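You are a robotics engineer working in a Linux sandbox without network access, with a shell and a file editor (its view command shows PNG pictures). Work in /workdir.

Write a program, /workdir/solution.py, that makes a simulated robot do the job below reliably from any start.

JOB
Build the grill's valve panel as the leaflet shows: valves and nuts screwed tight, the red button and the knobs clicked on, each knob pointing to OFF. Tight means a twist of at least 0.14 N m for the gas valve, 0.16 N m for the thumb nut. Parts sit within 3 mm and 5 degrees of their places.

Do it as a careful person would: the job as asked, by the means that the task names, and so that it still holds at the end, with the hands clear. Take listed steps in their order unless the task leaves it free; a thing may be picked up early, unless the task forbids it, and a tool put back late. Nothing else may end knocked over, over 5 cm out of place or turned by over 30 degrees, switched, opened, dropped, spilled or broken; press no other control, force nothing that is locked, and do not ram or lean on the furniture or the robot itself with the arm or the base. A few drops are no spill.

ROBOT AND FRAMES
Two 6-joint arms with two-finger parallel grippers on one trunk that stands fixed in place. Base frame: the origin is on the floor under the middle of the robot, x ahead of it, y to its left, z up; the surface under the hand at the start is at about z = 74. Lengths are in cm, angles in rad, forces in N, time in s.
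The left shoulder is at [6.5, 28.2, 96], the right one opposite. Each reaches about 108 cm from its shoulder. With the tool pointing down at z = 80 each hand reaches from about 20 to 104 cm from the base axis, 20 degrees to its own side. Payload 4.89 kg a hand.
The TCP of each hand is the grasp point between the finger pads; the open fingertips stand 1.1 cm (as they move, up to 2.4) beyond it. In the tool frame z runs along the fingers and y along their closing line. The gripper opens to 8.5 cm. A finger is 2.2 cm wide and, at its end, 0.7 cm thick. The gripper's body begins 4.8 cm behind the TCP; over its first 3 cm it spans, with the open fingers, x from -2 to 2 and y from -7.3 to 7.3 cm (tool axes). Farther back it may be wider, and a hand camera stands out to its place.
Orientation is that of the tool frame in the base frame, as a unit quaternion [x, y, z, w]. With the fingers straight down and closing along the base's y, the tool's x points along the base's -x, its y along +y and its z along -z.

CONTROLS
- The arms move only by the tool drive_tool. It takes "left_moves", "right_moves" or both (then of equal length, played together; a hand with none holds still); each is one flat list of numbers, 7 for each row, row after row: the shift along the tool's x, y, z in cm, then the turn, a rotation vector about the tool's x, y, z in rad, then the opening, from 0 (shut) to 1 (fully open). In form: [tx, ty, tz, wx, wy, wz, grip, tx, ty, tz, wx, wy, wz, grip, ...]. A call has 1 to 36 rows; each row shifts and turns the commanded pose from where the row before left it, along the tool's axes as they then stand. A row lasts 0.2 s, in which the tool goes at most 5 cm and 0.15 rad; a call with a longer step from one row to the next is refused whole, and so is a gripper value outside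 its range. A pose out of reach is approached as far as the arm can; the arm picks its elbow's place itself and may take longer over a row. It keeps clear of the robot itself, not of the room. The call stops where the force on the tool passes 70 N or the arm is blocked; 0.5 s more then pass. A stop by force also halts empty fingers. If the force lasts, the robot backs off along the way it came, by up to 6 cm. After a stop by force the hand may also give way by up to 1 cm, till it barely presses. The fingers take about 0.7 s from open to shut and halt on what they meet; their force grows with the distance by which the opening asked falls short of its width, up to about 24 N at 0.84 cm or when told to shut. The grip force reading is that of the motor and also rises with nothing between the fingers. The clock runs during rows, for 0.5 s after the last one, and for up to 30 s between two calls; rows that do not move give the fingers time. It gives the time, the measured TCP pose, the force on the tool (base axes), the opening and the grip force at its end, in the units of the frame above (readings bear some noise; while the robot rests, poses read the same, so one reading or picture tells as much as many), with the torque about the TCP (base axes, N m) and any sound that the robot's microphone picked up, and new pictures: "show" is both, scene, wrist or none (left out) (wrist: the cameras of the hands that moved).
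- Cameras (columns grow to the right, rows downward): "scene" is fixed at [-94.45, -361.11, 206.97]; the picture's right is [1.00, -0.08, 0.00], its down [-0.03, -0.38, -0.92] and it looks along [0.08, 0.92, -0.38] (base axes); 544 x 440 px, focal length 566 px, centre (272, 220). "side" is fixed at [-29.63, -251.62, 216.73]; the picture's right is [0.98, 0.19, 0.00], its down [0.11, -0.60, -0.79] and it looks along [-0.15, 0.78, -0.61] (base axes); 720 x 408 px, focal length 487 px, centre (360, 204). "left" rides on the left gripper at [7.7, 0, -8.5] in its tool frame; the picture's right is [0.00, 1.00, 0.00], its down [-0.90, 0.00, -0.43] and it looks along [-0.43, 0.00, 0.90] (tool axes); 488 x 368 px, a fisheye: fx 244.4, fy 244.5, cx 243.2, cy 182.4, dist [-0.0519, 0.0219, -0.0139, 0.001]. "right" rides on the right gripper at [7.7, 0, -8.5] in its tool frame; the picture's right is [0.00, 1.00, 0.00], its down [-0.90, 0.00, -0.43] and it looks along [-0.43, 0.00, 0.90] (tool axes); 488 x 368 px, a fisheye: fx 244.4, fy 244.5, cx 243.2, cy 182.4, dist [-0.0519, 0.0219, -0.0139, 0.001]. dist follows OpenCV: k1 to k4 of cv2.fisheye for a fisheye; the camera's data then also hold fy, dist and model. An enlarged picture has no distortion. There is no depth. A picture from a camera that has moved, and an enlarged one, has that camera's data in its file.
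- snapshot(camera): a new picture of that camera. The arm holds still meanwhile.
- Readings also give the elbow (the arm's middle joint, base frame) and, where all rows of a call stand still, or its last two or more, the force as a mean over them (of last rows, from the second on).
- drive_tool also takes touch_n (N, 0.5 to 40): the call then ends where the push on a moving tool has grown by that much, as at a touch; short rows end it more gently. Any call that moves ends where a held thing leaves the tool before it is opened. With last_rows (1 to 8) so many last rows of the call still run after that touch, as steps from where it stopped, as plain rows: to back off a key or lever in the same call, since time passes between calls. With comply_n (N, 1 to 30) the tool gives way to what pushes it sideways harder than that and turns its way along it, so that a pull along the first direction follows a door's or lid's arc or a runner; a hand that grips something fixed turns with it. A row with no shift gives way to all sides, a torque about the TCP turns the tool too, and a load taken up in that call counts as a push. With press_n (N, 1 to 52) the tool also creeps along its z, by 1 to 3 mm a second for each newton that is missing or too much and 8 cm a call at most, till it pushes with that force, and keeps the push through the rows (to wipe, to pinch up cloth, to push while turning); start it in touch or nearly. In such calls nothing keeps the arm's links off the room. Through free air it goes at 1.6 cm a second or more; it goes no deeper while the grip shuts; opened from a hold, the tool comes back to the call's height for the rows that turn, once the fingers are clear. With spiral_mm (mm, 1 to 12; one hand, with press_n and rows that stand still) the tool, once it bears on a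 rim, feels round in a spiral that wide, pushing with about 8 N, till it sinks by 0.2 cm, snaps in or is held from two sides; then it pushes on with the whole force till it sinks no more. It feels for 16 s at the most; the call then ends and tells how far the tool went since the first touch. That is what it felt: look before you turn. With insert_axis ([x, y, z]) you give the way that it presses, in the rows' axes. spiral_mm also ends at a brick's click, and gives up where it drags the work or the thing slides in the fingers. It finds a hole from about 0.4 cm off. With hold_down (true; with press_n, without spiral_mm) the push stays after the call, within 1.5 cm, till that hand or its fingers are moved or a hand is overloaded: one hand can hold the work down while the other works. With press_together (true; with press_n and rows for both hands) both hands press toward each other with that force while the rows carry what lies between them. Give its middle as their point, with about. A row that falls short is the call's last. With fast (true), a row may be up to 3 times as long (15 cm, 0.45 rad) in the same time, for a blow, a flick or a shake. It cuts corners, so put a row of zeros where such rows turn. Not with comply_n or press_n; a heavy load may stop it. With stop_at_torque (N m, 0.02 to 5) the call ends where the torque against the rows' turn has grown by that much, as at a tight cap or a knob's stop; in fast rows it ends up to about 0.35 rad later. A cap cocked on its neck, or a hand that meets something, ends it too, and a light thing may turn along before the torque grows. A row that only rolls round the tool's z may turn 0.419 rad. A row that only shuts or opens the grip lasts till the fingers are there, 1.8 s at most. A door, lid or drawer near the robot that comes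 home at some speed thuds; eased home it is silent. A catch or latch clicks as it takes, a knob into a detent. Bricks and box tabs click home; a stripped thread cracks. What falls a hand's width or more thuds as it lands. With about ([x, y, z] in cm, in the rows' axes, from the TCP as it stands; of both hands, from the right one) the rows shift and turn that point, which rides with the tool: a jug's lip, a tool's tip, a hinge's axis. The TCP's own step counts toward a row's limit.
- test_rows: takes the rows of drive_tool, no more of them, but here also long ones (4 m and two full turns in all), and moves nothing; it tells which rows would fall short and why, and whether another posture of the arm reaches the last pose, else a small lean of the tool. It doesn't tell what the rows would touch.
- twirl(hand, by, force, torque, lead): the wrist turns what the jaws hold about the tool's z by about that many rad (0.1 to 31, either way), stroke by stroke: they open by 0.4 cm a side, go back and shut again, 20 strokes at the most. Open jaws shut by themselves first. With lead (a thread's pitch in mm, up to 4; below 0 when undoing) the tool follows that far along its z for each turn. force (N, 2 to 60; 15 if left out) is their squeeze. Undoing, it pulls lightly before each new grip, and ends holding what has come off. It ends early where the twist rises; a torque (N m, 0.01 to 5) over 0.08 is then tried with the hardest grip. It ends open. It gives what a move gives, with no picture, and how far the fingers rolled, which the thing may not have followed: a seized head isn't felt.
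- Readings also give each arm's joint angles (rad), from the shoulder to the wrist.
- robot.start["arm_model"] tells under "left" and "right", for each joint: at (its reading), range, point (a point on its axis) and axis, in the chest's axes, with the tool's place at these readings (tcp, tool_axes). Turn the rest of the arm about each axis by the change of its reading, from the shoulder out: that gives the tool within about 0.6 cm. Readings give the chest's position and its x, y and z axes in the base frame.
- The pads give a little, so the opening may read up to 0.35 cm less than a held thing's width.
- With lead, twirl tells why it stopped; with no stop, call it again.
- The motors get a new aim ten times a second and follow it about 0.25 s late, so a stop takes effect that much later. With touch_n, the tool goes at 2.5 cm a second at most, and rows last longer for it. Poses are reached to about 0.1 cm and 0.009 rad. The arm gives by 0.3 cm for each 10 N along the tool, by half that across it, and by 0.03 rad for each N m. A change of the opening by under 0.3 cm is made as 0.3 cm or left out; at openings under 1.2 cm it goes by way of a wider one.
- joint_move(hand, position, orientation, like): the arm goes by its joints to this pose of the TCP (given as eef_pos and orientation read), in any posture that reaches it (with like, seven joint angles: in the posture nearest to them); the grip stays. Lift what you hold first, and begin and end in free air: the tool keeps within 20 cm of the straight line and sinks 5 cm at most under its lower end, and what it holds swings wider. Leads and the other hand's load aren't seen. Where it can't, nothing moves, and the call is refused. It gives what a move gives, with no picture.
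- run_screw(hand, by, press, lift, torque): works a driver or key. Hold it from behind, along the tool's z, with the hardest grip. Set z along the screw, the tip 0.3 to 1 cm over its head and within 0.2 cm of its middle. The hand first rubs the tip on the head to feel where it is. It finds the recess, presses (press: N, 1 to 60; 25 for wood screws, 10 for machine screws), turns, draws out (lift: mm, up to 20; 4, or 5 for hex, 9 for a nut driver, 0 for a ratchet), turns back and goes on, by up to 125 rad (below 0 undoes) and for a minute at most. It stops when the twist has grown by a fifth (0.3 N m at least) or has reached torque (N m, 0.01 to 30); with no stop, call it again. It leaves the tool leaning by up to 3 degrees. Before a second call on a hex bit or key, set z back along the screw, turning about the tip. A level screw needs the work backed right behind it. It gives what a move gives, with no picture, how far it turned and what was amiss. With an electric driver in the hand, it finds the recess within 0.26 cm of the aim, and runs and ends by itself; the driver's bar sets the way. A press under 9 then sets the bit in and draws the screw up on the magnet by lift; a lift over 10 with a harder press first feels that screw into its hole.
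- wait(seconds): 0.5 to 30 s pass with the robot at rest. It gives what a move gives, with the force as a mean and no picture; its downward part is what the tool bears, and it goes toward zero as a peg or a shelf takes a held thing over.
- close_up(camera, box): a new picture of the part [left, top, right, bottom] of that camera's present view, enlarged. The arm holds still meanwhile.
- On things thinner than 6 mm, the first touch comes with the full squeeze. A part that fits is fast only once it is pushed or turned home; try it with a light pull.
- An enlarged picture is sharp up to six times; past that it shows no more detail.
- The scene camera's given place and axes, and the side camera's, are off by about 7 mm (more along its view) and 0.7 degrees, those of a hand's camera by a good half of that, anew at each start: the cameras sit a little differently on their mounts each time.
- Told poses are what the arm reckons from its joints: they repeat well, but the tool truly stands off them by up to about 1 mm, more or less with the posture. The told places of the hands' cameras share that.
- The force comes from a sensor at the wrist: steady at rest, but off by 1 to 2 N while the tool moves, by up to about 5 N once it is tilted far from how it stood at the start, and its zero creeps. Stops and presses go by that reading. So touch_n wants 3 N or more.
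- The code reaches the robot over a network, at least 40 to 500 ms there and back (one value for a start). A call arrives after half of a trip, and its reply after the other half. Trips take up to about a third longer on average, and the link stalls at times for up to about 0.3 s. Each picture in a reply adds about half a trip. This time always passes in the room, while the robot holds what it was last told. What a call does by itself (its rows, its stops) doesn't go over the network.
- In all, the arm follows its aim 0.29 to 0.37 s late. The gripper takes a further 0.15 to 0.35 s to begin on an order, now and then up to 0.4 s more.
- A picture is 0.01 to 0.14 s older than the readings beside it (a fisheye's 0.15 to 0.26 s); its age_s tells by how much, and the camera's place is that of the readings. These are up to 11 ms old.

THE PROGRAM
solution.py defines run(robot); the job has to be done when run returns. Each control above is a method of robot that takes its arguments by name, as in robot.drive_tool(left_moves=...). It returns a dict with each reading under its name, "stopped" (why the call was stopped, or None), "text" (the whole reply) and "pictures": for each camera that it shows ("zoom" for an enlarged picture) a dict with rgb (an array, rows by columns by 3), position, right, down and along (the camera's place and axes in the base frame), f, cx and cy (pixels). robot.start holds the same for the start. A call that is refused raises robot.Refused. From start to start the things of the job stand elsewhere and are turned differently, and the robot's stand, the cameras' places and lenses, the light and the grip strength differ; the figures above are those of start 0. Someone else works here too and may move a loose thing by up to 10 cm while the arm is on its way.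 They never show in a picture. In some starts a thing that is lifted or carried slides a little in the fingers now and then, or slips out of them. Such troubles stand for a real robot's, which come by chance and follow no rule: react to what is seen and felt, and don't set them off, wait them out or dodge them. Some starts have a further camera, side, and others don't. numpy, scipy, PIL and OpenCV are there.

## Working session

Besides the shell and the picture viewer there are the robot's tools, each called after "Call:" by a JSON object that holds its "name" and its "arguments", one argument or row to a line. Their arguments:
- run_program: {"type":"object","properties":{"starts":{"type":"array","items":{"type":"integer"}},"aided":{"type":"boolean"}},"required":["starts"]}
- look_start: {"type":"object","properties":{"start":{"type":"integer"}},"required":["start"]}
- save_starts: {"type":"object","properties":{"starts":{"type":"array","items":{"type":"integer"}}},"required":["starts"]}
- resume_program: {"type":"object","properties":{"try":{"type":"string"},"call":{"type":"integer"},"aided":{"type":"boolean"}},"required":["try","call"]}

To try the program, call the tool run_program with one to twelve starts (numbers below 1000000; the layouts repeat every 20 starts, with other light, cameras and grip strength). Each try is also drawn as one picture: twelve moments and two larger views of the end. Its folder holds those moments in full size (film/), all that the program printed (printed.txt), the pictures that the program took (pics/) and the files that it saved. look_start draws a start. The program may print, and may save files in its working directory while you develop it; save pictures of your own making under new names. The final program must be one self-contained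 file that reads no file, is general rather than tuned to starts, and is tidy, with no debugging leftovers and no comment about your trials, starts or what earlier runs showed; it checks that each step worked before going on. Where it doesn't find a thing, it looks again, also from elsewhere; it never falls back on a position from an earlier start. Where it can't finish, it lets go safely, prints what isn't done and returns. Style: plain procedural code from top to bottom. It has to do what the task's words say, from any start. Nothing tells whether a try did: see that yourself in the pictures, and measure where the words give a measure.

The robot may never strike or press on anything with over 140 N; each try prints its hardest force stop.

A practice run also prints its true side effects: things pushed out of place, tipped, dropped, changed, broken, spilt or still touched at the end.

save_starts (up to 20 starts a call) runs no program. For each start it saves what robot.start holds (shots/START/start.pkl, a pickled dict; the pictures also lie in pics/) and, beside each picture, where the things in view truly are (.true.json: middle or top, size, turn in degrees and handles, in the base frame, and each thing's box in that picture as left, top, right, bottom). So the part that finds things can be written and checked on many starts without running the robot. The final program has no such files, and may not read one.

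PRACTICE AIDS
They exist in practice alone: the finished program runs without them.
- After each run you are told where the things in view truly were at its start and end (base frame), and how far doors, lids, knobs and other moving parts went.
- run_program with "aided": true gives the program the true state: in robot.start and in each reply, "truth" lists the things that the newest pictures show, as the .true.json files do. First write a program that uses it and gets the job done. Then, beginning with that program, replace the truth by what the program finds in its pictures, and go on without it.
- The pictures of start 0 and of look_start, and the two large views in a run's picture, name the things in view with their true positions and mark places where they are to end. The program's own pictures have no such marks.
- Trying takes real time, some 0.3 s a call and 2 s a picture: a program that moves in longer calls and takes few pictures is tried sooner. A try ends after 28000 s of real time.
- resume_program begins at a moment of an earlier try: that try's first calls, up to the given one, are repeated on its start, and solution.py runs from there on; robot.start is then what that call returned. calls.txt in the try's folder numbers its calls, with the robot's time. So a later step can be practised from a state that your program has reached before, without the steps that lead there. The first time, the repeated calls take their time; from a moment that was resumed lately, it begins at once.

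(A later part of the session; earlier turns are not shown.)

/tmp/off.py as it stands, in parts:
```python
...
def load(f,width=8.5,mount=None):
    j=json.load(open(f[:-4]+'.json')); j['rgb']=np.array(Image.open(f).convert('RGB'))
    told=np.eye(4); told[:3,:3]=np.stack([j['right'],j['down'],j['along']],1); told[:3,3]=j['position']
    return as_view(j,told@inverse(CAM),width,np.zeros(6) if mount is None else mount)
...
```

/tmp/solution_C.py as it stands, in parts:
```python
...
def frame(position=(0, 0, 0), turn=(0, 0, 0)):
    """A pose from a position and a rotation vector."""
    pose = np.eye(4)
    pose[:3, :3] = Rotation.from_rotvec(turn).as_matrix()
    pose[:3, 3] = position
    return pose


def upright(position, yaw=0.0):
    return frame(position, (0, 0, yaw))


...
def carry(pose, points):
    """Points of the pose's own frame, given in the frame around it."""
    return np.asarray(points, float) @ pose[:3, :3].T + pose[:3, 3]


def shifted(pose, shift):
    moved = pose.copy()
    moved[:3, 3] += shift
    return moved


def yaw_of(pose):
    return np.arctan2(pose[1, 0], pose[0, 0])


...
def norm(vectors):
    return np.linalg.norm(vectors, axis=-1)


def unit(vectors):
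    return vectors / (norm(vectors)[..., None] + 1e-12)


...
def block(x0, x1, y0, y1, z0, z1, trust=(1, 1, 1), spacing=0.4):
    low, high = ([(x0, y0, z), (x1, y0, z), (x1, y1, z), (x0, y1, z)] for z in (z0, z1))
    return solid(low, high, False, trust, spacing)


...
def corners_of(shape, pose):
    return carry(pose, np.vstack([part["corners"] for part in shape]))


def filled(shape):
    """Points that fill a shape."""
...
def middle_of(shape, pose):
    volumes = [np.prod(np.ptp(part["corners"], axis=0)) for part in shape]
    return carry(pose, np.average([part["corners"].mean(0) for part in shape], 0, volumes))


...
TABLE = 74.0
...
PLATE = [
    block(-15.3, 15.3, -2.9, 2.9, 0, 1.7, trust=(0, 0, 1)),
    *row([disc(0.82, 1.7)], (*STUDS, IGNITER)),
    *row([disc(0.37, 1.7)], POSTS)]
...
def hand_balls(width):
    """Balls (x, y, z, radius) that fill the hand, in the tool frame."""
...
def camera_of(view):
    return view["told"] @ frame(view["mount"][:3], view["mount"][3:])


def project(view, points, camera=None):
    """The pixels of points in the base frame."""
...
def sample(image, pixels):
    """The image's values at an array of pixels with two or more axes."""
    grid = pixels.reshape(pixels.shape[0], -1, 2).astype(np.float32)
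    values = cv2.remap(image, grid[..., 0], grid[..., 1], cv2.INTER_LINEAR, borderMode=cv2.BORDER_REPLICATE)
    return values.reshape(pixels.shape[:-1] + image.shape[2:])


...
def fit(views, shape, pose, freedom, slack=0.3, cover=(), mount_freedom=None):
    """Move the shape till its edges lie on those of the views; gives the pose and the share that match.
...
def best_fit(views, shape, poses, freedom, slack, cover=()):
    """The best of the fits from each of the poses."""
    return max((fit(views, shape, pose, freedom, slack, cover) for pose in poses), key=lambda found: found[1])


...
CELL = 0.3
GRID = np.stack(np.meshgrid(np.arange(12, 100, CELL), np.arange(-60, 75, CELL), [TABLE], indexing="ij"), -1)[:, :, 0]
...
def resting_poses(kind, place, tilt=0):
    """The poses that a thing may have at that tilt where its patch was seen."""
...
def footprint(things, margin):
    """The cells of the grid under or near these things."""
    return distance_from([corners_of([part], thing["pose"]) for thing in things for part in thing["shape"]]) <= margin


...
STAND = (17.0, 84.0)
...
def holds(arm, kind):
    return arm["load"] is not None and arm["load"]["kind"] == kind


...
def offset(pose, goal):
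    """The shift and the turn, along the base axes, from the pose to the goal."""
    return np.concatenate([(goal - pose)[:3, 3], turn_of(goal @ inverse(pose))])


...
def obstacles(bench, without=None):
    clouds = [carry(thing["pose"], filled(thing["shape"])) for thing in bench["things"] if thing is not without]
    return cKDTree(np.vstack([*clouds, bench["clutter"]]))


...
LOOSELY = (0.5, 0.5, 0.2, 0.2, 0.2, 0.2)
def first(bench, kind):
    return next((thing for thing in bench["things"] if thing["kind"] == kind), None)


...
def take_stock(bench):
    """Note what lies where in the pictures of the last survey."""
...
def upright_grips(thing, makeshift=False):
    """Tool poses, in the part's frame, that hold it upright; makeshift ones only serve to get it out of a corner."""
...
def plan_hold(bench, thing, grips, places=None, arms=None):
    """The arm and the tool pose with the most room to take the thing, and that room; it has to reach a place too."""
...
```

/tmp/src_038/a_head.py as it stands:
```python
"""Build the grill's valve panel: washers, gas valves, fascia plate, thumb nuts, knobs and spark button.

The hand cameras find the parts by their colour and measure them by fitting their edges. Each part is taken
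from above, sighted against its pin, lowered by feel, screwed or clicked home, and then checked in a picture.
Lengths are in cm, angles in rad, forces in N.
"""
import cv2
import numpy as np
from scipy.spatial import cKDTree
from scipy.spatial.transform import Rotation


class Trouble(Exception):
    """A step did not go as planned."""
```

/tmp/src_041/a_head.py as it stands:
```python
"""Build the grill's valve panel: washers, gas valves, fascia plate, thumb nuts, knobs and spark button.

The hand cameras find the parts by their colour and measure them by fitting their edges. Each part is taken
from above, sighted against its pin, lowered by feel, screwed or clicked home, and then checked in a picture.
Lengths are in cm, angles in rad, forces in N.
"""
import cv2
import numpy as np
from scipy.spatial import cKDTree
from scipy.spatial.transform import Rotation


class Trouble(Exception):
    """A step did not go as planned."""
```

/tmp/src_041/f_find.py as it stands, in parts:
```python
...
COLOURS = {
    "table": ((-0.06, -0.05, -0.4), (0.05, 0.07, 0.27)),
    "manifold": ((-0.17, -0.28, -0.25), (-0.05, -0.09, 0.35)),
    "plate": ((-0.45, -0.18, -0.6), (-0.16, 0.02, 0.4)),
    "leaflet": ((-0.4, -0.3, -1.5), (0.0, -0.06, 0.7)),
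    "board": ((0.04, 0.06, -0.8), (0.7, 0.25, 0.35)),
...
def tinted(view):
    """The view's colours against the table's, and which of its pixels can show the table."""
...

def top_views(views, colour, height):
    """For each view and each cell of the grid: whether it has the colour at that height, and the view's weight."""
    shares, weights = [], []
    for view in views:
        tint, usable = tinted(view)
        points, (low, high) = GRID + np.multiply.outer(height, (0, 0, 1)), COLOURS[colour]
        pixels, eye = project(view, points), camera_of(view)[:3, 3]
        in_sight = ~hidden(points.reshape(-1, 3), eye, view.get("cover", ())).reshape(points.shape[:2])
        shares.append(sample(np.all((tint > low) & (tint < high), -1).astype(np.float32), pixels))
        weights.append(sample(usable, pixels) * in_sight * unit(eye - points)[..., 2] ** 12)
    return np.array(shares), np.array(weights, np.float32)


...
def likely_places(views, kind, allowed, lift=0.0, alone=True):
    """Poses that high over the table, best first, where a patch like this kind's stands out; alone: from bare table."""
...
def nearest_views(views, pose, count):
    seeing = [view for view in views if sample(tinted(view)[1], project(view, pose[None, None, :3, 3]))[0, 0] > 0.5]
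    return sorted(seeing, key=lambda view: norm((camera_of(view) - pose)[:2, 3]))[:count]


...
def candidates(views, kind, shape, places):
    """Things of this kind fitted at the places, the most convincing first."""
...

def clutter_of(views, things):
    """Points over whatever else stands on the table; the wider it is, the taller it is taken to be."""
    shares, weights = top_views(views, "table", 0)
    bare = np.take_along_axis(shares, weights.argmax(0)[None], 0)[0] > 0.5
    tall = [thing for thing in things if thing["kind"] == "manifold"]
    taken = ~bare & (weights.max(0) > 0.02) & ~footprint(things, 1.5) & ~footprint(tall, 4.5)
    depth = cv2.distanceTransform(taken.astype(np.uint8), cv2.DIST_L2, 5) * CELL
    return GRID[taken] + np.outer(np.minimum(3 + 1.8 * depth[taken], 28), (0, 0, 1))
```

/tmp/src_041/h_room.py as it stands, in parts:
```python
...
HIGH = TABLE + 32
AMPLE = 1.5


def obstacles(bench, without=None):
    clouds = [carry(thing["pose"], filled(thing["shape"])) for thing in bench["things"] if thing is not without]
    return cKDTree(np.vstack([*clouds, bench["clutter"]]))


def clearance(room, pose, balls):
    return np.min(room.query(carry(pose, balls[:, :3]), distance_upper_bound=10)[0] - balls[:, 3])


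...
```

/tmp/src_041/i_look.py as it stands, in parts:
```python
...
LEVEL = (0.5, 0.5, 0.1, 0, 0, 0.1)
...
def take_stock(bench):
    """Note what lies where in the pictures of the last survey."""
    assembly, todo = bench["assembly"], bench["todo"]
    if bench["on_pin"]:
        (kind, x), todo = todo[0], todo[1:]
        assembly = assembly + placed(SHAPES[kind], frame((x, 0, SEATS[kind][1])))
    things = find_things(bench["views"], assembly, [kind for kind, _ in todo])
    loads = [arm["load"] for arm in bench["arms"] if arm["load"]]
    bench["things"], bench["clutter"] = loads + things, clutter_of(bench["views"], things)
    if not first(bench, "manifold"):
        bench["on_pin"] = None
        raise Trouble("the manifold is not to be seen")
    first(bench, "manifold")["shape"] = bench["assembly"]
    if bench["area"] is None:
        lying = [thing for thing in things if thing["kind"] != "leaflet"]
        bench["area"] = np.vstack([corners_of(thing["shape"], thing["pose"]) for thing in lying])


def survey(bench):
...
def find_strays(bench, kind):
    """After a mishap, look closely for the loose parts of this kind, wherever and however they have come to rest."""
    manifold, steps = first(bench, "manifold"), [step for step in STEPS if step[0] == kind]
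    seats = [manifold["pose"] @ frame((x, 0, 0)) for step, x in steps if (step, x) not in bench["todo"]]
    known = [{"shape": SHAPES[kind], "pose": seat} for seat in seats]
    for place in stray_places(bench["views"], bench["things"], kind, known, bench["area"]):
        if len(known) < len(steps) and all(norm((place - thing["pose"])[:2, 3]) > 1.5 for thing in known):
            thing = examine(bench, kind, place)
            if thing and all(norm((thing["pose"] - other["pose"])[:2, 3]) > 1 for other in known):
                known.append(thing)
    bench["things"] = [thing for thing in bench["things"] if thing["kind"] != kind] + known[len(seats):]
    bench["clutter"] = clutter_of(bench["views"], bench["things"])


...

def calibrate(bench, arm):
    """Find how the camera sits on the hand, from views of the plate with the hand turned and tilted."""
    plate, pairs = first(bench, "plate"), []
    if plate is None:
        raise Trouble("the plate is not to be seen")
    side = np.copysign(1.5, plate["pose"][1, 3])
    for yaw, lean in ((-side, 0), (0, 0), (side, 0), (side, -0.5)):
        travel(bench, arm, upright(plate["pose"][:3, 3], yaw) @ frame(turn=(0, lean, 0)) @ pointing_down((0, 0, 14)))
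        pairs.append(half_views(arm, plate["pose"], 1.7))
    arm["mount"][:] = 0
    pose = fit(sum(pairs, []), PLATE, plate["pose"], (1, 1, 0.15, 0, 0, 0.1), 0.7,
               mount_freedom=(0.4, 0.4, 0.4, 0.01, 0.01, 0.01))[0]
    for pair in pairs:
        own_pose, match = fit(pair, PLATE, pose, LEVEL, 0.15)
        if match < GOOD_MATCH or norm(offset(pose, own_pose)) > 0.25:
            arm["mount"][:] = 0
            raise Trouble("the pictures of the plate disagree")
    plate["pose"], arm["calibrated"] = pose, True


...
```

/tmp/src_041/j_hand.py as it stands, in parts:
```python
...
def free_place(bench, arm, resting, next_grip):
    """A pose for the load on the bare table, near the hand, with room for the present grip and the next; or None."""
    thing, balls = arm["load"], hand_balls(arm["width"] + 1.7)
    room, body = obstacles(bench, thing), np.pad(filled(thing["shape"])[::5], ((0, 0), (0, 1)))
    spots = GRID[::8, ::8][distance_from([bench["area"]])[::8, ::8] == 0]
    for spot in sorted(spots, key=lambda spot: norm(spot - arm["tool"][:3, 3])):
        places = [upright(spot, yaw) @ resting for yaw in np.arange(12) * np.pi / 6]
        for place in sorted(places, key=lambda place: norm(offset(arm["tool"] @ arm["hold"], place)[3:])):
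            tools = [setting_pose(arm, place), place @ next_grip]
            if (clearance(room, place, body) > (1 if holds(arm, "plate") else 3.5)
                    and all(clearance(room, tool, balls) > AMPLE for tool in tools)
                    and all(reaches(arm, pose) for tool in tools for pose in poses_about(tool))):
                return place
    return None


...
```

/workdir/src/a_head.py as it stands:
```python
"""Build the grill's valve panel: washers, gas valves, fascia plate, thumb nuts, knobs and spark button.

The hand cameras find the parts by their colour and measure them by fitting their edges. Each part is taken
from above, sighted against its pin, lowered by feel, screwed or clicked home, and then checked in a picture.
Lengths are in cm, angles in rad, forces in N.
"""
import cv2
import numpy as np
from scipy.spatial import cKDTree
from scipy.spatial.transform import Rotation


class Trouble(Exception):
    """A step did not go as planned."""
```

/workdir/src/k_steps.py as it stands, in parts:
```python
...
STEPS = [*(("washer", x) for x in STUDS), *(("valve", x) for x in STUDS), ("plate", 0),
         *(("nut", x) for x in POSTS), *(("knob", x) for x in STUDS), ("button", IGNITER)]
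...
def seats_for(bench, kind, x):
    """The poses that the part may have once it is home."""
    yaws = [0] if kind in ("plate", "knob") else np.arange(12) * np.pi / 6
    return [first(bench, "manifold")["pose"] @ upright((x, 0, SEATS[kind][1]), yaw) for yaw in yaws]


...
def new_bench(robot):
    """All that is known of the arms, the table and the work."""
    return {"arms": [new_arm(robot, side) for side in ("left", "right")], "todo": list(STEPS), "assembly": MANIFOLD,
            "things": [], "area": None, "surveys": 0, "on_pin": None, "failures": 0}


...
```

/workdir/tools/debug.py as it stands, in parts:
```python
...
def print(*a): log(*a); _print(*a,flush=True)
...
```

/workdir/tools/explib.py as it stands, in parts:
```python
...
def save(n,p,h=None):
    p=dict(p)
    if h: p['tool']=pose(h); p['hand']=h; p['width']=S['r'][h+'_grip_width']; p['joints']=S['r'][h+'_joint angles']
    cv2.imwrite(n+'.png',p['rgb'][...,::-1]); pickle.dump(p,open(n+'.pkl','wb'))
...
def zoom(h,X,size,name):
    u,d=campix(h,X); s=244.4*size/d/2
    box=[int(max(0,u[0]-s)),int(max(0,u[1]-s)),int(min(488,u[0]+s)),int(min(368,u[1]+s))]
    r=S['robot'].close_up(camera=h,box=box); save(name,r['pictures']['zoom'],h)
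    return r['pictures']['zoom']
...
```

```bash
cd /workdir && cat > /tmp/p507.py <<'E'
exec(open('/tmp/off.py').read())
import types
st=pickle.load(open('/workdir/shots/507/start.pkl','rb'))
robot=types.SimpleNamespace(start=st)
bench=new_bench(robot)
d='/workdir/runs/043_start507'
P=[f for f in sorted(glob.glob(d+'/pics/*.png')) if 'zoom' not in f and '/000_' not in f]
Z=sorted(glob.glob(d+'/pics/*zoom.png'))
M={'right':np.zeros(6),'left':np.zeros(6)}
pose=upright((25.2,7.3,74),np.radians(-94))
for side,fs in (('right',Z[:8]),('left',Z[8:16])):
    pose,m=fit([load(f,8.5,M[side]) for f in fs],PLATE,pose,(1,1,.15,0,0,.1),0.7,mount_freedom=(.4,.4,.4,.01,.01,.01)); print(m,M[side])
bench['views']=[load(f,8.5,M['left' if 'left' in f else 'right']) for f in P[8:16]]
bench['todo']=STEPS[3:]
take_stock(bench)
plate=first(bench,'plate'); print(plate['pose'][:3,3])
seats=seats_for(bench,'plate',0)
print([ (p[0]['side'],p[2]) for p in (plan_hold(bench,plate,upright_grips(plate),seats),plan_hold(bench,plate,upright_grips(plate,True)))])
c=bench['clutter']
img=np.zeros(GRID.shape[:2],np.uint8)
ij=np.round((c[:,:2]-GRID[0,0,:2])/CELL).astype(int); img[ij[:,0],ij[:,1]]=60+(c[:,2]-TABLE)*6.9
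img=np.stack([img]*3,-1); img[footprint(bench['things'],0)]=(0,160,0)
Image.fromarray(cv2.resize(img[::-1,::-1],None,fx=2,fy=2,interpolation=0)).save('/tmp/a.png')
room=obstacles(bench,plate)
for g in upright_grips(plate):
    t=plate['pose']@g; balls=hand_balls(6.5)
    dist,idx=room.query(carry(t,balls[:,:3])); k=np.argmin(dist-balls[:,3]); print(balls[k],(dist-balls[:,3])[k],room.data[idx[k]])
E
python /tmp/p507.py
```

```text
0.842898576882642 [-0.23  0.49  0.22  0.01 -0.    0.01]
0.826333970658001 [-0.03 -0.28 -0.23 -0.01  0.01 -0.01]
[25.19  7.32 73.93]
[('right', np.float64(0.00012160637252289774)), ('left', np.float64(0.3029405576520572))]
[ 0.6  -5.25 -3.21  1.35] 0.00012160637252289774 [18.9   8.1  78.62]
[-0.6   5.25 -3.21  1.35] 0.00012160637252289774 [18.9   8.1  78.62]
```

View /tmp/a.png

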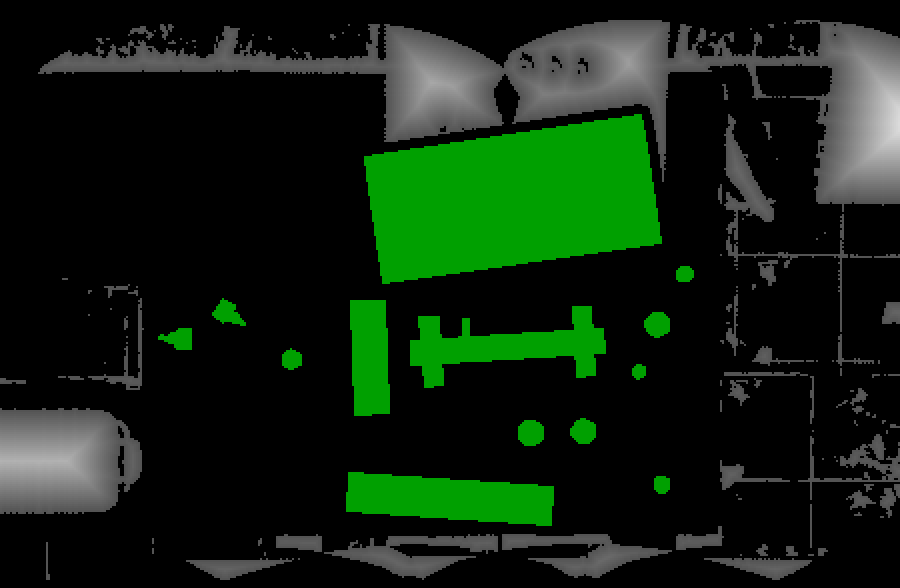

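```bash
cd /workdir && python - <<'E'
import re
def sub(f,a,b):
    s=open(f).read(); assert s.count(a)==1,(f,a,s.count(a)); open(f,'w').write(s.replace(a,b))
sub('src/i_look.py','''    arm["mount"][:] = 0
    pose = fit(sum(pairs, []), PLATE, plate["pose"], (1, 1, 0.15, 0, 0, 0.1), 0.7,
               mount_freedom=(0.4, 0.4, 0.4, 0.01, 0.01, 0.01))[0]
''','''    pose, arm["mount"][:3] = rough_mount(pairs, plate["pose"])
    pose = fit(sum(pairs, []), PLATE, pose, (1, 1, 0.15, 0, 0, 0.1), 0.5,
               mount_freedom=(0.4, 0.4, 0.4, 0.01, 0.01, 0.01))[0]
''')
sub('src/i_look.py','''def calibrate(bench, arm):''','''def rough_mount(pairs, guess):
    """The plate's pose and the camera's shift on the hand that best explain where each pair of views shows it."""
    guesses = [guess @ frame((x, y, 0), (0, 0, yaw))
               for x in (-1.3, 0, 1.3) for y in (-1.3, 0, 1.3) for yaw in (0, np.pi)]
    seen = [best_fit(pair, PLATE, guesses, (1, 1, 0.6, 0.01, 0.01, 0.1), 0.7)[0] for pair in pairs]
    system = np.vstack([np.hstack([np.eye(3, 2), -camera_of(pair[0])[:3, :3]]) for pair in pairs])
    solution = np.linalg.lstsq(system, np.concatenate([pose[:3, 3] - (0, 0, TABLE) for pose in seen]), rcond=None)[0]
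    return upright((*solution[:2], TABLE), yaw_of(seen[1])), solution[2:]


def calibrate(bench, arm):''')
sub('src/i_look.py','''    bench["things"], bench["clutter"] = loads + things, clutter_of(bench["views"], things)
    if not first''','''    bench["things"] = loads + things
    if not first''')
sub('src/i_look.py','''        bench["area"] = np.vstack([corners_of(thing["shape"], thing["pose"]) for thing in lying])
''','''        bench["area"] = np.vstack([corners_of(thing["shape"], thing["pose"]) for thing in lying])
    bench["clutter"] = clutter_of(bench["views"], things, bench["area"])
''')
sub('src/i_look.py','''clutter_of(bench["views"], bench["things"])''','''clutter_of(bench["views"], bench["things"], bench["area"])''')
sub('src/f_find.py','''def clutter_of(views, things):''','''def clutter_of(views, things, area):''')
sub('src/f_find.py','''    return GRID[taken] + np.outer''','''    # On the robot's side of the parts it is the floor that shows.
    taken &= GRID[..., 0] > area[:, 0].min()
    return GRID[taken] + np.outer''')
sub('src/h_room.py','''AMPLE = 1.5
''','''AMPLE = 1.5
BEAM = filled([block(STAND[0] - 6, STAND[0] - 2, -50, 50, TABLE, STAND[1] - 2)])
''')
sub('src/h_room.py','''[*clouds, bench["clutter"]]''','''[*clouds, bench["clutter"], BEAM]''')
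sub('src/j_hand.py','''            if (clearance(room, place, body) > (1 if holds(arm, "plate") else 3.5)
''','''            if (corners_of(thing["shape"], place)[:, 0].min() > bench["area"][:, 0].min() - 1
                    and clearance(room, place, body) > (1 if holds(arm, "plate") else 3.5)
''')
sub('src/k_steps.py','''"things": [], "area": None, "surveys": 0, "on_pin": None, "failures": 0}''','''"things": [], "clutter": np.zeros((0, 3)), "area": None, "surveys": 0, "on_pin": None, "failures": 0}''')
E
cat > /tmp/calib.py <<'E'
exec(open('/tmp/off.py').read())
import re,time,multiprocessing as mp
cv2.setNumThreads(1)
def one(d):
    txt=open(d+'/printed.txt').read()
    Z=sorted(glob.glob(d+'/pics/*zoom.png'))
    P=[f for f in sorted(glob.glob(d+'/pics/*.png')) if 'zoom' not in f and '/000_' not in f]
    V=[load(f) for f in P[:8]]
    pl=likely_places(V,'plate',True); plate=candidates(V,'plate',PLATE,pl[:3])[0]
    rng=np.random.default_rng(int(d[-3:])); out=[]
    for extra in (0,1):
        M=np.zeros(6); views=[load(f,8.5,M) for f in Z[:8]]
        err=frame(unit(rng.normal(size=3))*1.0*extra,unit(rng.normal(size=3))*0.014*extra)
        for v in views: v['told']=v['told']@err
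        g=shifted(plate['pose'],extra*0.8*unit(rng.normal(size=3)*(1,1,0)))
        pairs=[views[2*i:2*i+2] for i in range(4)]
        t=time.process_time()
        pose,M[:3]=rough_mount(pairs,g); r=M.copy()
        pose,m=fit(views,PLATE,pose,(1,1,.15,0,0,.1),0.5,mount_freedom=(.4,.4,.4,.01,.01,.01))
        own=[fit(p,PLATE,pose,LEVEL,0.15) for p in pairs]
        out.append('%s m %.2f min %.2f off %.2f rough %.2f |M| %.2f t %.0f'%(pose[:3,3],m,min(o[1] for o in own),max(norm(offset(pose,o[0])) for o in own),norm((r-M)[:3]),norm(M[:3]),time.process_time()-t))
    return d[-12:]+' '+' || '.join(out)
ds=sorted(glob.glob('/workdir/runs/043_start*')+glob.glob('/workdir/runs/03[789]_start*'))
with mp.Pool(mp.cpu_count()) as p:
    for r in p.imap(one,ds): print(r,flush=True)
E
nproc; OMP_NUM_THREADS=1 timeout 560 python /tmp/calib.py
```

```text
2
037_start200 [39.18 -5.24 73.91] m 0.83 min 0.84 off 0.06 rough 0.25 |M| 0.19 t 6 || [39.18 -5.24 73.91] m 0.83 min 0.84 off 0.06 rough 0.47 |M| 1.17 t 6
037_start201 [37.12 12.9  73.93] m 0.84 min 0.83 off 0.01 rough 0.13 |M| 0.59 t 6 || [37.12 12.9  73.93] m 0.84 min 0.83 off 0.01 rough 0.14 |M| 1.54 t 6
037_start202 [32.1   1.2  73.88] m 0.83 min 0.81 off 0.02 rough 0.19 |M| 0.39 t 6 || [32.1   1.2  73.89] m 0.83 min 0.81 off 0.02 rough 0.38 |M| 1.08 t 6
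037_start203 [31.27 15.25 73.83] m 0.85 min 0.84 off 0.03 rough 0.23 |M| 0.76 t 6 || [31.27 15.24 73.82] m 0.85 min 0.84 off 0.03 rough 0.21 |M| 1.56 t 6
037_start204 [32.96  2.95 73.89] m 0.82 min 0.83 off 0.04 rough 0.15 |M| 0.27 t 6 || [32.96  2.95 73.89] m 0.82 min 0.83 off 0.04 rough 0.25 |M| 0.94 t 6
037_start205 [38.72  6.39 73.93] m 0.82 min 0.82 off 0.03 rough 0.14 |M| 0.98 t 6 || [38.72  6.39 73.93] m 0.82 min 0.82 off 0.03 rough 0.21 |M| 1.09 t 5
037_start206 [31.46  6.55 73.86] m 0.82 min 0.83 off 0.04 rough 0.16 |M| 0.76 t 6 || [31.46  6.55 73.86] m 0.82 min 0.83 off 0.04 rough 0.21 |M| 1.43 t 6
037_start207 [25.18  7.26 73.87] m 0.84 min 0.83 off 0.03 rough 0.30 |M| 0.30 t 6 || [25.18  7.26 73.87] m 0.84 min 0.83 off 0.03 rough 0.49 |M| 1.22 t 6
037_start208 [40.32 -0.12 73.97] m 0.82 min 0.83 off 0.05 rough 0.06 |M| 0.35 t 6 || [40.32 -0.12 73.97] m 0.82 min 0.83 off 0.05 rough 0.24 |M| 1.00 t 6
037_start209 [30.82  2.16 73.8 ] m 0.81 min 0.80 off 0.08 rough 0.37 |M| 0.52 t 6 || [30.82  2.16 73.8 ] m 0.81 min 0.80 off 0.08 rough 0.56 |M| 1.16 t 6
038_start210 [29.67 -7.91 73.97] m 0.84 min 0.85 off 0.04 rough 0.28 |M| 0.66 t 6 || [29.67 -7.91 73.97] m 0.84 min 0.85 off 0.04 rough 0.56 |M| 1.17 t 6
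038_start211 [49.08  6.13 73.93] m 0.81 min 0.80 off 0.04 rough 0.08 |M| 0.40 t 6 || [49.08  6.13 73.93] m 0.81 min 0.80 off 0.04 rough 0.31 |M| 1.27 t 6
038_start212 [46.27  8.35 73.89] m 0.80 min 0.77 off 0.01 rough 0.13 |M| 0.35 t 6 || [46.27  8.36 73.89] m 0.80 min 0.77 off 0.01 rough 0.34 |M| 1.06 t 6
038_start213 [41.15  3.15 73.88] m 0.80 min 0.77 off 0.02 rough 0.16 |M| 0.90 t 6 || [41.15  3.15 73.88] m 0.80 min 0.77 off 0.02 rough 0.33 |M| 1.75 t 6
038_start214 [40.98 -8.72 73.9 ] m 0.81 min 0.82 off 0.03 rough 0.12 |M| 0.60 t 6 || [40.98 -8.72 73.9 ] m 0.81 min 0.82 off 0.03 rough 0.27 |M| 1.06 t 6
038_start215 [ 32.62 -19.01  73.88] m 0.83 min 0.82 off 0.03 rough 0.13 |M| 0.33 t 6 || [ 32.62 -19.01  73.88] m 0.83 min 0.82 off 0.03 rough 0.36 |M| 0.86 t 6
038_start216 [49.64 -9.72 73.91] m 0.83 min 0.83 off 0.03 rough 0.31 |M| 0.55 t 6 || [49.64 -9.72 73.91] m 0.83 min 0.83 off 0.03 rough 0.37 |M| 0.46 t 6
038_start217 [41.22  0.34 73.98] m 0.81 min 0.79 off 0.02 rough 0.02 |M| 0.85 t 6 || [41.22  0.34 73.97] m 0.81 min 0.79 off 0.02 rough 0.31 |M| 1.38 t 6
038_start218 [ 40.24 -11.1   74.  ] m 0.83 min 0.83 off 0.02 rough 0.06 |M| 1.10 t 6 || [ 40.24 -11.1   74.  ] m 0.83 min 0.83 off 0.02 rough 0.15 |M| 1.96 t 6
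038_start219 [ 44.39 -11.74  73.93] m 0.83 min 0.82 off 0.01 rough 0.13 |M| 0.87 t 6 || [ 44.4  -11.74  73.93] m 0.83 min 0.82 off 0.01 rough 0.36 |M| 1.41 t 6
039_start300 [39.13 -5.25 73.82] m 0.83 min 0.83 off 0.05 rough 0.24 |M| 0.68 t 6 || [39.13 -5.25 73.82] m 0.83 min 0.83 off 0.05 rough 0.39 |M| 1.57 t 6
039_start301 [37.22 12.86 73.91] m 0.79 min 0.80 off 0.06 rough 0.10 |M| 0.40 t 6 || [37.22 12.86 73.91] m 0.79 min 0.80 off 0.06 rough 0.28 |M| 0.92 t 6
039_start302 [32.02  1.19 73.85] m 0.80 min 0.80 off 0.03 rough 0.15 |M| 1.22 t 6 || [32.02  1.19 73.85] m 0.80 min 0.80 off 0.03 rough 0.19 |M| 2.15 t 6
039_start303 [31.25 15.2  73.92] m 0.80 min 0.79 off 0.02 rough 0.12 |M| 0.20 t 6 || [31.25 15.2  73.92] m 0.80 min 0.79 off 0.02 rough 0.25 |M| 0.89 t 6
039_start304 [32.98  3.04 73.89] m 0.85 min 0.84 off 0.01 rough 0.14 |M| 0.64 t 5 || [32.98  3.04 73.89] m 0.85 min 0.84 off 0.01 rough 0.30 |M| 0.83 t 6
039_start305 [38.77  6.45 73.98] m 0.84 min 0.83 off 0.03 rough 0.03 |M| 0.43 t 6 || [38.77  6.45 73.98] m 0.84 min 0.83 off 0.03 rough 0.33 |M| 1.23 t 6
039_start306 [31.34  6.42 73.93] m 0.85 min 0.84 off 0.01 rough 0.11 |M| 0.66 t 6 || [31.34  6.42 73.92] m 0.85 min 0.85 off 0.01 rough 0.38 |M| 0.37 t 6
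039_start307 [25.22  7.33 73.96] m 0.83 min 0.82 off 0.07 rough 0.15 |M| 0.41 t 6 || [25.22  7.33 73.96] m 0.83 min 0.83 off 0.07 rough 0.45 |M| 1.00 t 6
039_start311 [49.06  6.17 73.97] m 0.84 min 0.82 off 0.03 rough 0.29 |M| 1.21 t 6 || [49.06  6.17 73.97] m 0.84 min 0.82 off 0.03 rough 0.31 |M| 1.90 t 6
039_start314 [40.99 -8.83 74.05] m 0.78 min 0.77 off 0.04 rough 0.20 |M| 0.66 t 6 || [40.99 -8.83 74.05] m 0.78 min 0.77 off 0.04 rough 0.35 |M| 1.65 t 6
043_start500 [39.23 -5.18 73.84] m 0.82 min 0.83 off 0.05 rough 0.22 |M| 0.45 t 6 || [39.23 -5.18 73.84] m 0.82 min 0.83 off 0.05 rough 0.26 |M| 1.30 t 6
043_start501 [37.2  12.9  73.92] m 0.84 min 0.82 off 0.03 rough 0.31 |M| 0.77 t 6 || [37.2  12.9  73.92] m 0.84 min 0.82 off 0.03 rough 0.33 |M| 0.75 t 6
043_start502 [32.05  1.28 74.  ] m 0.83 min 0.82 off 0.04 rough 0.03 |M| 0.28 t 6 || [32.05  1.28 73.99] m 0.83 min 0.82 off 0.04 rough 0.30 |M| 1.03 t 6
043_start503 [31.27 15.27 73.87] m 0.82 min 0.81 off 0.03 rough 0.19 |M| 0.73 t 6 || [31.27 15.27 73.87] m 0.82 min 0.81 off 0.03 rough 0.36 |M| 1.12 t 6
043_start504 [32.98  3.05 73.99] m 0.84 min 0.83 off 0.06 rough 0.30 |M| 0.36 t 6 || [32.98  3.05 73.99] m 0.84 min 0.83 off 0.06 rough 0.32 |M| 1.11 t 6
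043_start505 [38.71  6.4  73.92] m 0.83 min 0.82 off 0.05 rough 0.09 |M| 0.34 t 7 || [37.91  6.52 73.77] m 0.41 min 0.22 off 0.08 rough 0.33 |M| 0.86 t 6
043_start506 [31.4   6.54 73.91] m 0.82 min 0.82 off 0.04 rough 0.27 |M| 0.41 t 6 || [31.4   6.54 73.91] m 0.82 min 0.82 off 0.04 rough 0.55 |M| 1.11 t 6
043_start507 [25.19  7.28 73.88] m 0.84 min 0.84 off 0.04 rough 0.17 |M| 0.58 t 6 || [25.19  7.28 73.88] m 0.84 min 0.84 off 0.04 rough 0.22 |M| 1.35 t 7
043_start508 [40.2  -0.1  73.91] m 0.84 min 0.83 off 0.04 rough 0.21 |M| 0.55 t 6 || [40.2  -0.1  73.91] m 0.84 min 0.84 off 0.03 rough 0.41 |M| 0.50 t 6
043_start509 [30.89  2.11 73.74] m 0.81 min 0.82 off 0.08 rough 0.28 |M| 0.60 t 6 || [30.89  2.11 73.74] m 0.81 min 0.82 off 0.08 rough 0.33 |M| 1.35 t 6
```

```bash
cd /workdir && python - <<'E'
def sub(f,a,b):
    s=open(f).read(); assert s.count(a)==1,(f,a,s.count(a)); open(f,'w').write(s.replace(a,b))
sub('src/i_look.py','''    guesses = [guess @ frame((x, y, 0), (0, 0, yaw))
               for x in (-1.3, 0, 1.3) for y in (-1.3, 0, 1.3) for yaw in (0, np.pi)]
    seen = [best_fit(pair, PLATE, guesses, (1, 1, 0.6, 0.01, 0.01, 0.1), 0.7)[0] for pair in pairs]
''','''    freedom = (1, 1, 0.6, 0.01, 0.01, 0.1)
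    guess = best_fit(pairs[1], PLATE, scattered(resting_poses("plate", guess), 2), freedom, 0.7)[0]
    seen = [best_fit(pair, PLATE, scattered([guess], 1), freedom, 0.7)[0] for pair in pairs]
''')
sub('src/i_look.py','yaw_of(seen[1])','yaw_of(guess)')
sub('src/i_look.py','''def rough_mount(''','''def scattered(poses, count):
    """Poses on a grid round each of these, that many steps to each side."""
    steps = 1.3 * np.arange(-count, count + 1)
    return [pose @ frame((x, y, 0)) for pose in poses for x in steps for y in steps]


def rough_mount(''')
E
ls tools; cat tools/mk.sh tools/slip.py; for f in tools/res*.py; do echo "# $f"; cat $f; done 2>/dev/null | head -60
sed -i "s#^ds=.*#ds=sorted(glob.glob('/workdir/runs/043_start*')+glob.glob('/workdir/runs/039_start*'))#" /tmp/calib.py; OMP_NUM_THREADS=1 timeout 560 python /tmp/calib.py | awk '{print $1,$0}' | sed 's/\[[^]]*\]//g' | cut -d' ' -f2- 
```

```text
debug.py
dev.py
dims.py
explib.py
layouts.py
mk.sh
mont.py
resume.py
sift_cal.py
slip.py
stats.py
sv.py
truth.py
#!/bin/bash
cat /workdir/src/*.py /workdir/tools/debug.py - > /workdir/solution.py

# ---- development only: let go of the load in mid-carry ----
SLIP={'p':0.0,'rng':None}
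_travel=travel
def travel(bench,arm,goal):
    if not arm['load'] or SLIP['rng'] is None or SLIP['rng'].random()>SLIP['p']*(SLIP.get(arm['load']['kind'],1)): return _travel(bench,arm,goal)
    global move
    real=move
    def cut(a,*goals,**k):
        if a is not arm: return real(a,*goals,**k)
        if len(goals)<2 or goals[-1] is not goal: return real(a,*goals,**k)
        poses=(route(a,goals,4.0)+[goal]*4)[-36:] if len(route(a,goals,4.0))<32 else None
        if poses is None: return real(a,*goals,**k)
        n=int(SLIP['rng'].integers(0,len(poses)-3)); rows=rows_for(a,poses[:n+4]); key=a['side']+'_moves'
        r=np.reshape(rows[key],(-1,7)); r[n:,6]=min(1,(a['width']+1.2)/8.5)
        note(a,a['robot'].drive_tool(**{key:r.ravel().tolist()})); a['aim']=a['tool']; a['opening']=a['width']
        lost,a['load']=a['load'],None
        log('>> dropped',lost['kind'],'row',n,'of',len(poses),ps(poses[min(n+2,len(poses)-1)]@a['hold']))
        raise Trouble('dropped the '+lost['kind'])
    move=cut
    try: _travel(bench,arm,goal)
    finally: move=real
NAMES={'control knob':'knob','gas valve':'valve','sealing washer':'washer','spark button':'button','thumb nut':'nut','fascia plate':'plate'}
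TRUTH=[]
_examine,_run=examine,run
def examine(bench,kind,place):
    t=_examine(bench,kind,place)
    near=[(o['centre'],o['tilt']) for o in TRUTH if NAMES.get(o['name'])==kind and norm(np.subtract(o['centre'],place[:3,3])[:2])<2.5]
    log('>> examine',kind,place[:3,3].round(1),'->',t and (middle_of(t['shape'],t['pose']).round(1),round(np.degrees(tilt_of(t['pose'])))),'truth',near)
    return t
class Spy:
    def __init__(s,r): s.r=r
    def __getattr__(s,n): return getattr(s.r,n)
    def close_up(s,**k):
        r=s.r.close_up(**k); t=r.get('truth') or []; TRUTH[:]=t['things'] if isinstance(t,dict) else t; return r
def run(robot):
    SLIP['rng']=np.random.default_rng(int(robot.start['left_eef_pos'][0]*100)+SLIP.get('seed',0)); _run(Spy(robot))
# tools/resume.py

# ---- development only: go on from a saved state ----
import glob
RESUME={'steps':1,'done':0,'states':[]}
def new_bench(robot):
    for f in RESUME['states']:
        b=load_state(robot,'/workdir/runs/'+f,int(f.split('_')[-1][:-4]))
        if all(norm(a['tool'][:3,3]-robot.start[a['side']+'_eef_pos'])<0.3 for a in b['arms'] if a['side']+'_eef_pos' in robot.start):
            b['failures']=max(1,min(b['failures'],2)); _print('resumed',f); return b
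    raise SystemExit('no state')
_next_step=next_step
def next_step(bench):
    _next_step(bench); RESUME['done']+=1
    if RESUME['done']>=RESUME['steps']: bench['todo']=[]
039_start300  m 0.83 min 0.83 off 0.05 rough 0.24 |M| 0.68 t 6 ||  m 0.83 min 0.83 off 0.05 rough 0.39 |M| 1.57 t 6
039_start301  m 0.79 min 0.80 off 0.06 rough 0.10 |M| 0.40 t 6 ||  m 0.79 min 0.80 off 0.06 rough 0.28 |M| 0.92 t 7
039_start302  m 0.80 min 0.80 off 0.03 rough 0.14 |M| 1.22 t 7 ||  m 0.80 min 0.80 off 0.03 rough 0.19 |M| 2.15 t 6
039_start303  m 0.80 min 0.79 off 0.02 rough 0.12 |M| 0.20 t 7 ||  m 0.80 min 0.79 off 0.02 rough 0.25 |M| 0.89 t 7
039_start304  m 0.85 min 0.84 off 0.01 rough 0.14 |M| 0.64 t 7 ||  m 0.85 min 0.84 off 0.01 rough 0.30 |M| 0.83 t 7
039_start305  m 0.84 min 0.83 off 0.03 rough 0.03 |M| 0.43 t 7 ||  m 0.84 min 0.83 off 0.03 rough 0.33 |M| 1.23 t 7
039_start306  m 0.85 min 0.84 off 0.01 rough 0.11 |M| 0.66 t 7 ||  m 0.85 min 0.85 off 0.01 rough 0.38 |M| 0.37 t 7
039_start307  m 0.83 min 0.82 off 0.07 rough 0.15 |M| 0.41 t 7 ||  m 0.83 min 0.83 off 0.07 rough 0.45 |M| 1.00 t 7
039_start311  m 0.84 min 0.82 off 0.03 rough 0.29 |M| 1.21 t 7 ||  m 0.84 min 0.82 off 0.03 rough 0.31 |M| 1.90 t 7
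039_start314  m 0.78 min 0.77 off 0.04 rough 0.20 |M| 0.66 t 7 ||  m 0.78 min 0.77 off 0.04 rough 0.35 |M| 1.65 t 7
043_start500  m 0.82 min 0.83 off 0.05 rough 0.22 |M| 0.45 t 7 ||  m 0.82 min 0.83 off 0.05 rough 0.26 |M| 1.30 t 7
043_start501  m 0.84 min 0.82 off 0.03 rough 0.31 |M| 0.77 t 7 ||  m 0.84 min 0.82 off 0.03 rough 0.33 |M| 0.75 t 7
043_start502  m 0.83 min 0.82 off 0.04 rough 0.03 |M| 0.28 t 7 ||  m 0.83 min 0.82 off 0.04 rough 0.29 |M| 1.03 t 7
043_start503  m 0.82 min 0.81 off 0.03 rough 0.18 |M| 0.73 t 7 ||  m 0.82 min 0.81 off 0.03 rough 0.36 |M| 1.12 t 7
043_start504  m 0.84 min 0.83 off 0.06 rough 0.30 |M| 0.36 t 7 ||  m 0.84 min 0.83 off 0.06 rough 0.32 |M| 1.11 t 7
043_start505  m 0.83 min 0.82 off 0.05 rough 0.09 |M| 0.34 t 8 ||  m 0.83 min 0.82 off 0.05 rough 0.35 |M| 1.30 t 7
043_start506  m 0.82 min 0.82 off 0.04 rough 0.27 |M| 0.41 t 7 ||  m 0.82 min 0.82 off 0.04 rough 0.55 |M| 1.11 t 7
043_start507  m 0.84 min 0.84 off 0.04 rough 0.17 |M| 0.58 t 7 ||  m 0.84 min 0.84 off 0.04 rough 0.22 |M| 1.35 t 7
043_start508  m 0.84 min 0.84 off 0.04 rough 0.21 |M| 0.55 t 7 ||  m 0.84 min 0.84 off 0.03 rough 0.41 |M| 0.50 t 7
043_start509  m 0.81 min 0.82 off 0.08 rough 0.28 |M| 0.60 t 7 ||  m 0.81 min 0.82 off 0.08 rough 0.39 |M| 1.35 t 7
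```

```bash
cd /workdir && python - <<'E'
def sub(f,a,b):
    s=open(f).read(); assert s.count(a)==1,(f,a,s.count(a)); open(f,'w').write(s.replace(a,b))
sub('src/a_head.py','from scipy.spatial import cKDTree','from scipy.optimize import minimize\nfrom scipy.spatial import cKDTree')
sub('src/f_find.py','''def top_views(views, colour, height):''','''def coloured(view, colour):
    tint, (low, high) = tinted(view)[0], COLOURS[colour]
    return np.all((tint > low) & (tint < high), -1).astype(np.float32)


def top_views(views, colour, height):''')
sub('src/f_find.py','''        tint, usable = tinted(view)
        points, (low, high) = GRID + np.multiply.outer(height, (0, 0, 1)), COLOURS[colour]
''','''        points = GRID + np.multiply.outer(height, (0, 0, 1))
''')
sub('src/f_find.py','''sample(np.all((tint > low) & (tint < high), -1).astype(np.float32), pixels))
        weights.append(sample(usable, pixels)''','''sample(coloured(view, colour), pixels))
        weights.append(sample(tinted(view)[1], pixels)''')
sub('src/f_find.py','''def clutter_of(''','''def plate_by_colour(views, pose):
    """The plate's pose, raised and leaning if need be, that best covers its colour in the views, and its score."""
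    x, y = (np.ravel(axis) for axis in np.meshgrid(np.arange(-16.5, 17), np.arange(-4, 4.1, 0.8)))
    inner, rim = (abs(x) < 15) & (abs(y) < 2.5), (abs(x) > 16) | (abs(y) > 3.5)
    points, weights = np.stack([x, y, np.where(inner, 1.7, 0.85)], 1)[None], inner / inner.sum() - rim / rim.sum()
    reach = np.array([1, 1, 1, 0.2, 0.05, 0.05])

    def misfit(change):
        moved = carry(pose @ frame(change[:3], (reach * change)[3:]), points)
        return -sum(sample(image, project(view, moved))[0] @ weights for view, image in zip(views, images))

    for blur in (4, 1.5):
        images = [cv2.GaussianBlur(coloured(view, "plate") * tinted(view)[1], (0, 0), blur) for view in views]
        best = minimize(misfit, np.zeros(6), method="Nelder-Mead",
                        options={"initial_simplex": np.eye(7, 6) * blur / 2, "xatol": 0.02, "fatol": 1e-3})
        pose = pose @ frame(best.x[:3], (reach * best.x)[3:])
    return pose, -best.fun


def clutter_of(''')
E
cat > /tmp/pl.py <<'E'
exec(open('/tmp/off.py').read())
import time
d='/workdir/runs/043_start507'
P=[f for f in sorted(glob.glob(d+'/pics/*.png')) if 'zoom' not in f and '/000_' not in f]
Z=sorted(glob.glob(d+'/pics/*zoom.png'))
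M={'right':np.zeros(6),'left':np.zeros(6)}
pose=upright((25.2,7.3,74),np.radians(-94))
for side,fs in (('right',Z[:8]),('left',Z[8:16])):
    pose,m=fit([load(f,8.5,M[side]) for f in fs],PLATE,pose,(1,1,.15,0,0,.1),0.7,mount_freedom=(.4,.4,.4,.01,.01,.01))
ims=[]
for k in range(0,7):
    V=[load(f,8.5,M['left' if 'left' in f else 'right']) for f in P[8*k:8*k+8]]
    for lift in (0,4,9):
        for place,sc in likely_places(V,'plate',True,lift,False)[:1]:
            t=time.process_time(); p,s=plate_by_colour(V,place)
            q,m=best_fit(nearest_views(V,p,3),PLATE,resting_poses('plate',p),LOOSELY,0.7)
            print(k,lift,place[:3,3],round(sc,2),'->',middle_of(PLATE,p),p[2,:3],round(s,2),'edge',middle_of(PLATE,q),q[2,:3],round(m,2),round(time.process_time()-t,1))
E
python /tmp/pl.py
```

```text
0 0 [25.2  7.5 74. ] 0.89 -> [25.16  7.39 74.29] [0.03 0.03 1.  ] 2.93 edge [25.26  7.31 74.71] [-0.    0.09  1.  ] 0.84 0.7
0 4 [26.1  7.5 78. ] 0.75 -> [25.16  7.38 74.28] [0.02 0.03 1.  ] 2.93 edge [25.26  7.31 74.71] [-0.    0.09  1.  ] 0.84 0.7
0 9 [27.   6.9 83. ] 0.6 -> [25.16  7.4  74.29] [0.03 0.04 1.  ] 2.93 edge [25.26  7.31 74.71] [-0.    0.09  1.  ] 0.84 0.7
1 0 [25.2  7.5 74. ] 0.88 -> [25.17  7.39 74.77] [0.   0.09 1.  ] 5.45 edge [25.28  7.32 74.74] [-0.    0.1   0.99] 0.84 0.6
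1 4 [25.8  6.6 78. ] 0.74 -> [25.16  7.36 74.77] [0.   0.08 1.  ] 5.45 edge [25.28  7.32 74.74] [-0.    0.1   0.99] 0.84 0.7
1 9 [26.4  5.4 83. ] 0.63 -> [26.16  6.03 82.43] [ 0.03 -0.5   0.87] 1.68 edge [26.35  5.91 82.15] [-0.06 -0.47  0.88] 0.48 0.7
2 0 [27.6  5.4 74. ] 0.57 -> [29.77  6.21 77.2 ] [-0.19  0.1   0.98] 2.3 edge [29.59  6.17 77.38] [-0.21  0.1   0.97] 0.49 0.6
2 4 [34.5  7.8 78. ] 0.51 -> [30.64  6.62 77.02] [-0.19  0.1   0.98] 2.3 edge [30.94  6.8  77.04] [-0.21  0.11  0.97] 0.65 0.7
2 9 [35.1  7.2 83. ] 0.31 -> [32.38  7.49 76.63] [-0.19  0.1   0.98] 2.3 edge [32.33  7.47 76.68] [ 0.22 -0.1   0.97] 0.6 0.7
3 0 [27.   4.5 74. ] 0.54 -> [27.48  5.   78.31] [-0.23  0.14  0.96] 4.26 edge [26.95  4.85 78.15] [ 0.21 -0.11  0.97] 0.83 0.6
3 4 [28.8  5.7 78. ] 0.52 -> [27.49  4.99 78.32] [-0.24  0.13  0.96] 4.26 edge [26.95  4.85 78.15] [ 0.21 -0.11  0.97] 0.83 0.6
3 9 [31.8  7.5 83. ] 0.31 -> [27.5   5.   78.32] [-0.24  0.13  0.96] 4.26 edge [26.95  4.85 78.15] [ 0.21 -0.11  0.97] 0.83 0.6
4 0 [27.6  4.8 74. ] 0.67 -> [29.39  5.89 77.39] [-0.2   0.09  0.98] 3.05 edge [28.61  5.57 77.57] [ 0.21 -0.1   0.97] 0.55 0.6
4 4 [30.  6. 78.] 0.63 -> [30.25  6.33 77.17] [-0.2   0.08  0.98] 3.05 edge [30.41  6.44 77.21] [ 0.21 -0.09  0.97] 0.52 0.6
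4 9 [31.2  7.5 83. ] 0.38 -> [30.23  6.31 77.19] [-0.2   0.08  0.98] 3.05 edge [30.41  6.44 77.21] [ 0.21 -0.09  0.97] 0.52 0.6
5 0 [27.9  5.4 74. ] 0.58 -> [27.97  5.08 78.28] [-0.23  0.16  0.96] 4.5 edge [27.36  4.91 78.07] [ 0.21 -0.1   0.97] 0.83 0.5
5 4 [29.7  5.7 78. ] 0.5 -> [27.93  5.09 78.28] [-0.23  0.15  0.96] 4.5 edge [27.36  4.91 78.07] [ 0.21 -0.1   0.97] 0.83 0.5
5 9 [34.2  6.9 83. ] 0.27 -> [27.93  5.07 78.27] [-0.23  0.16  0.96] 4.5 edge [27.36  4.91 78.07] [ 0.21 -0.1   0.97] 0.83 0.5
6 0 [28.5  4.8 74. ] 0.62 -> [30.77  6.49 77.13] [-0.2   0.07  0.98] 2.35 edge [31.79  7.01 77.01] [-0.21  0.11  0.97] 0.68 0.5
6 4 [30.6  6.6 78. ] 0.59 -> [30.77  6.48 77.11] [-0.2   0.07  0.98] 2.35 edge [31.79  7.01 77.01] [-0.21  0.11  0.97] 0.68 0.5
6 9 [32.7  9.3 83. ] 0.37 -> [31.66  6.93 76.92] [-0.2   0.07  0.98] 2.35 edge [31.79  7.01 77.01] [-0.21  0.11  0.97] 0.68 0.8
```

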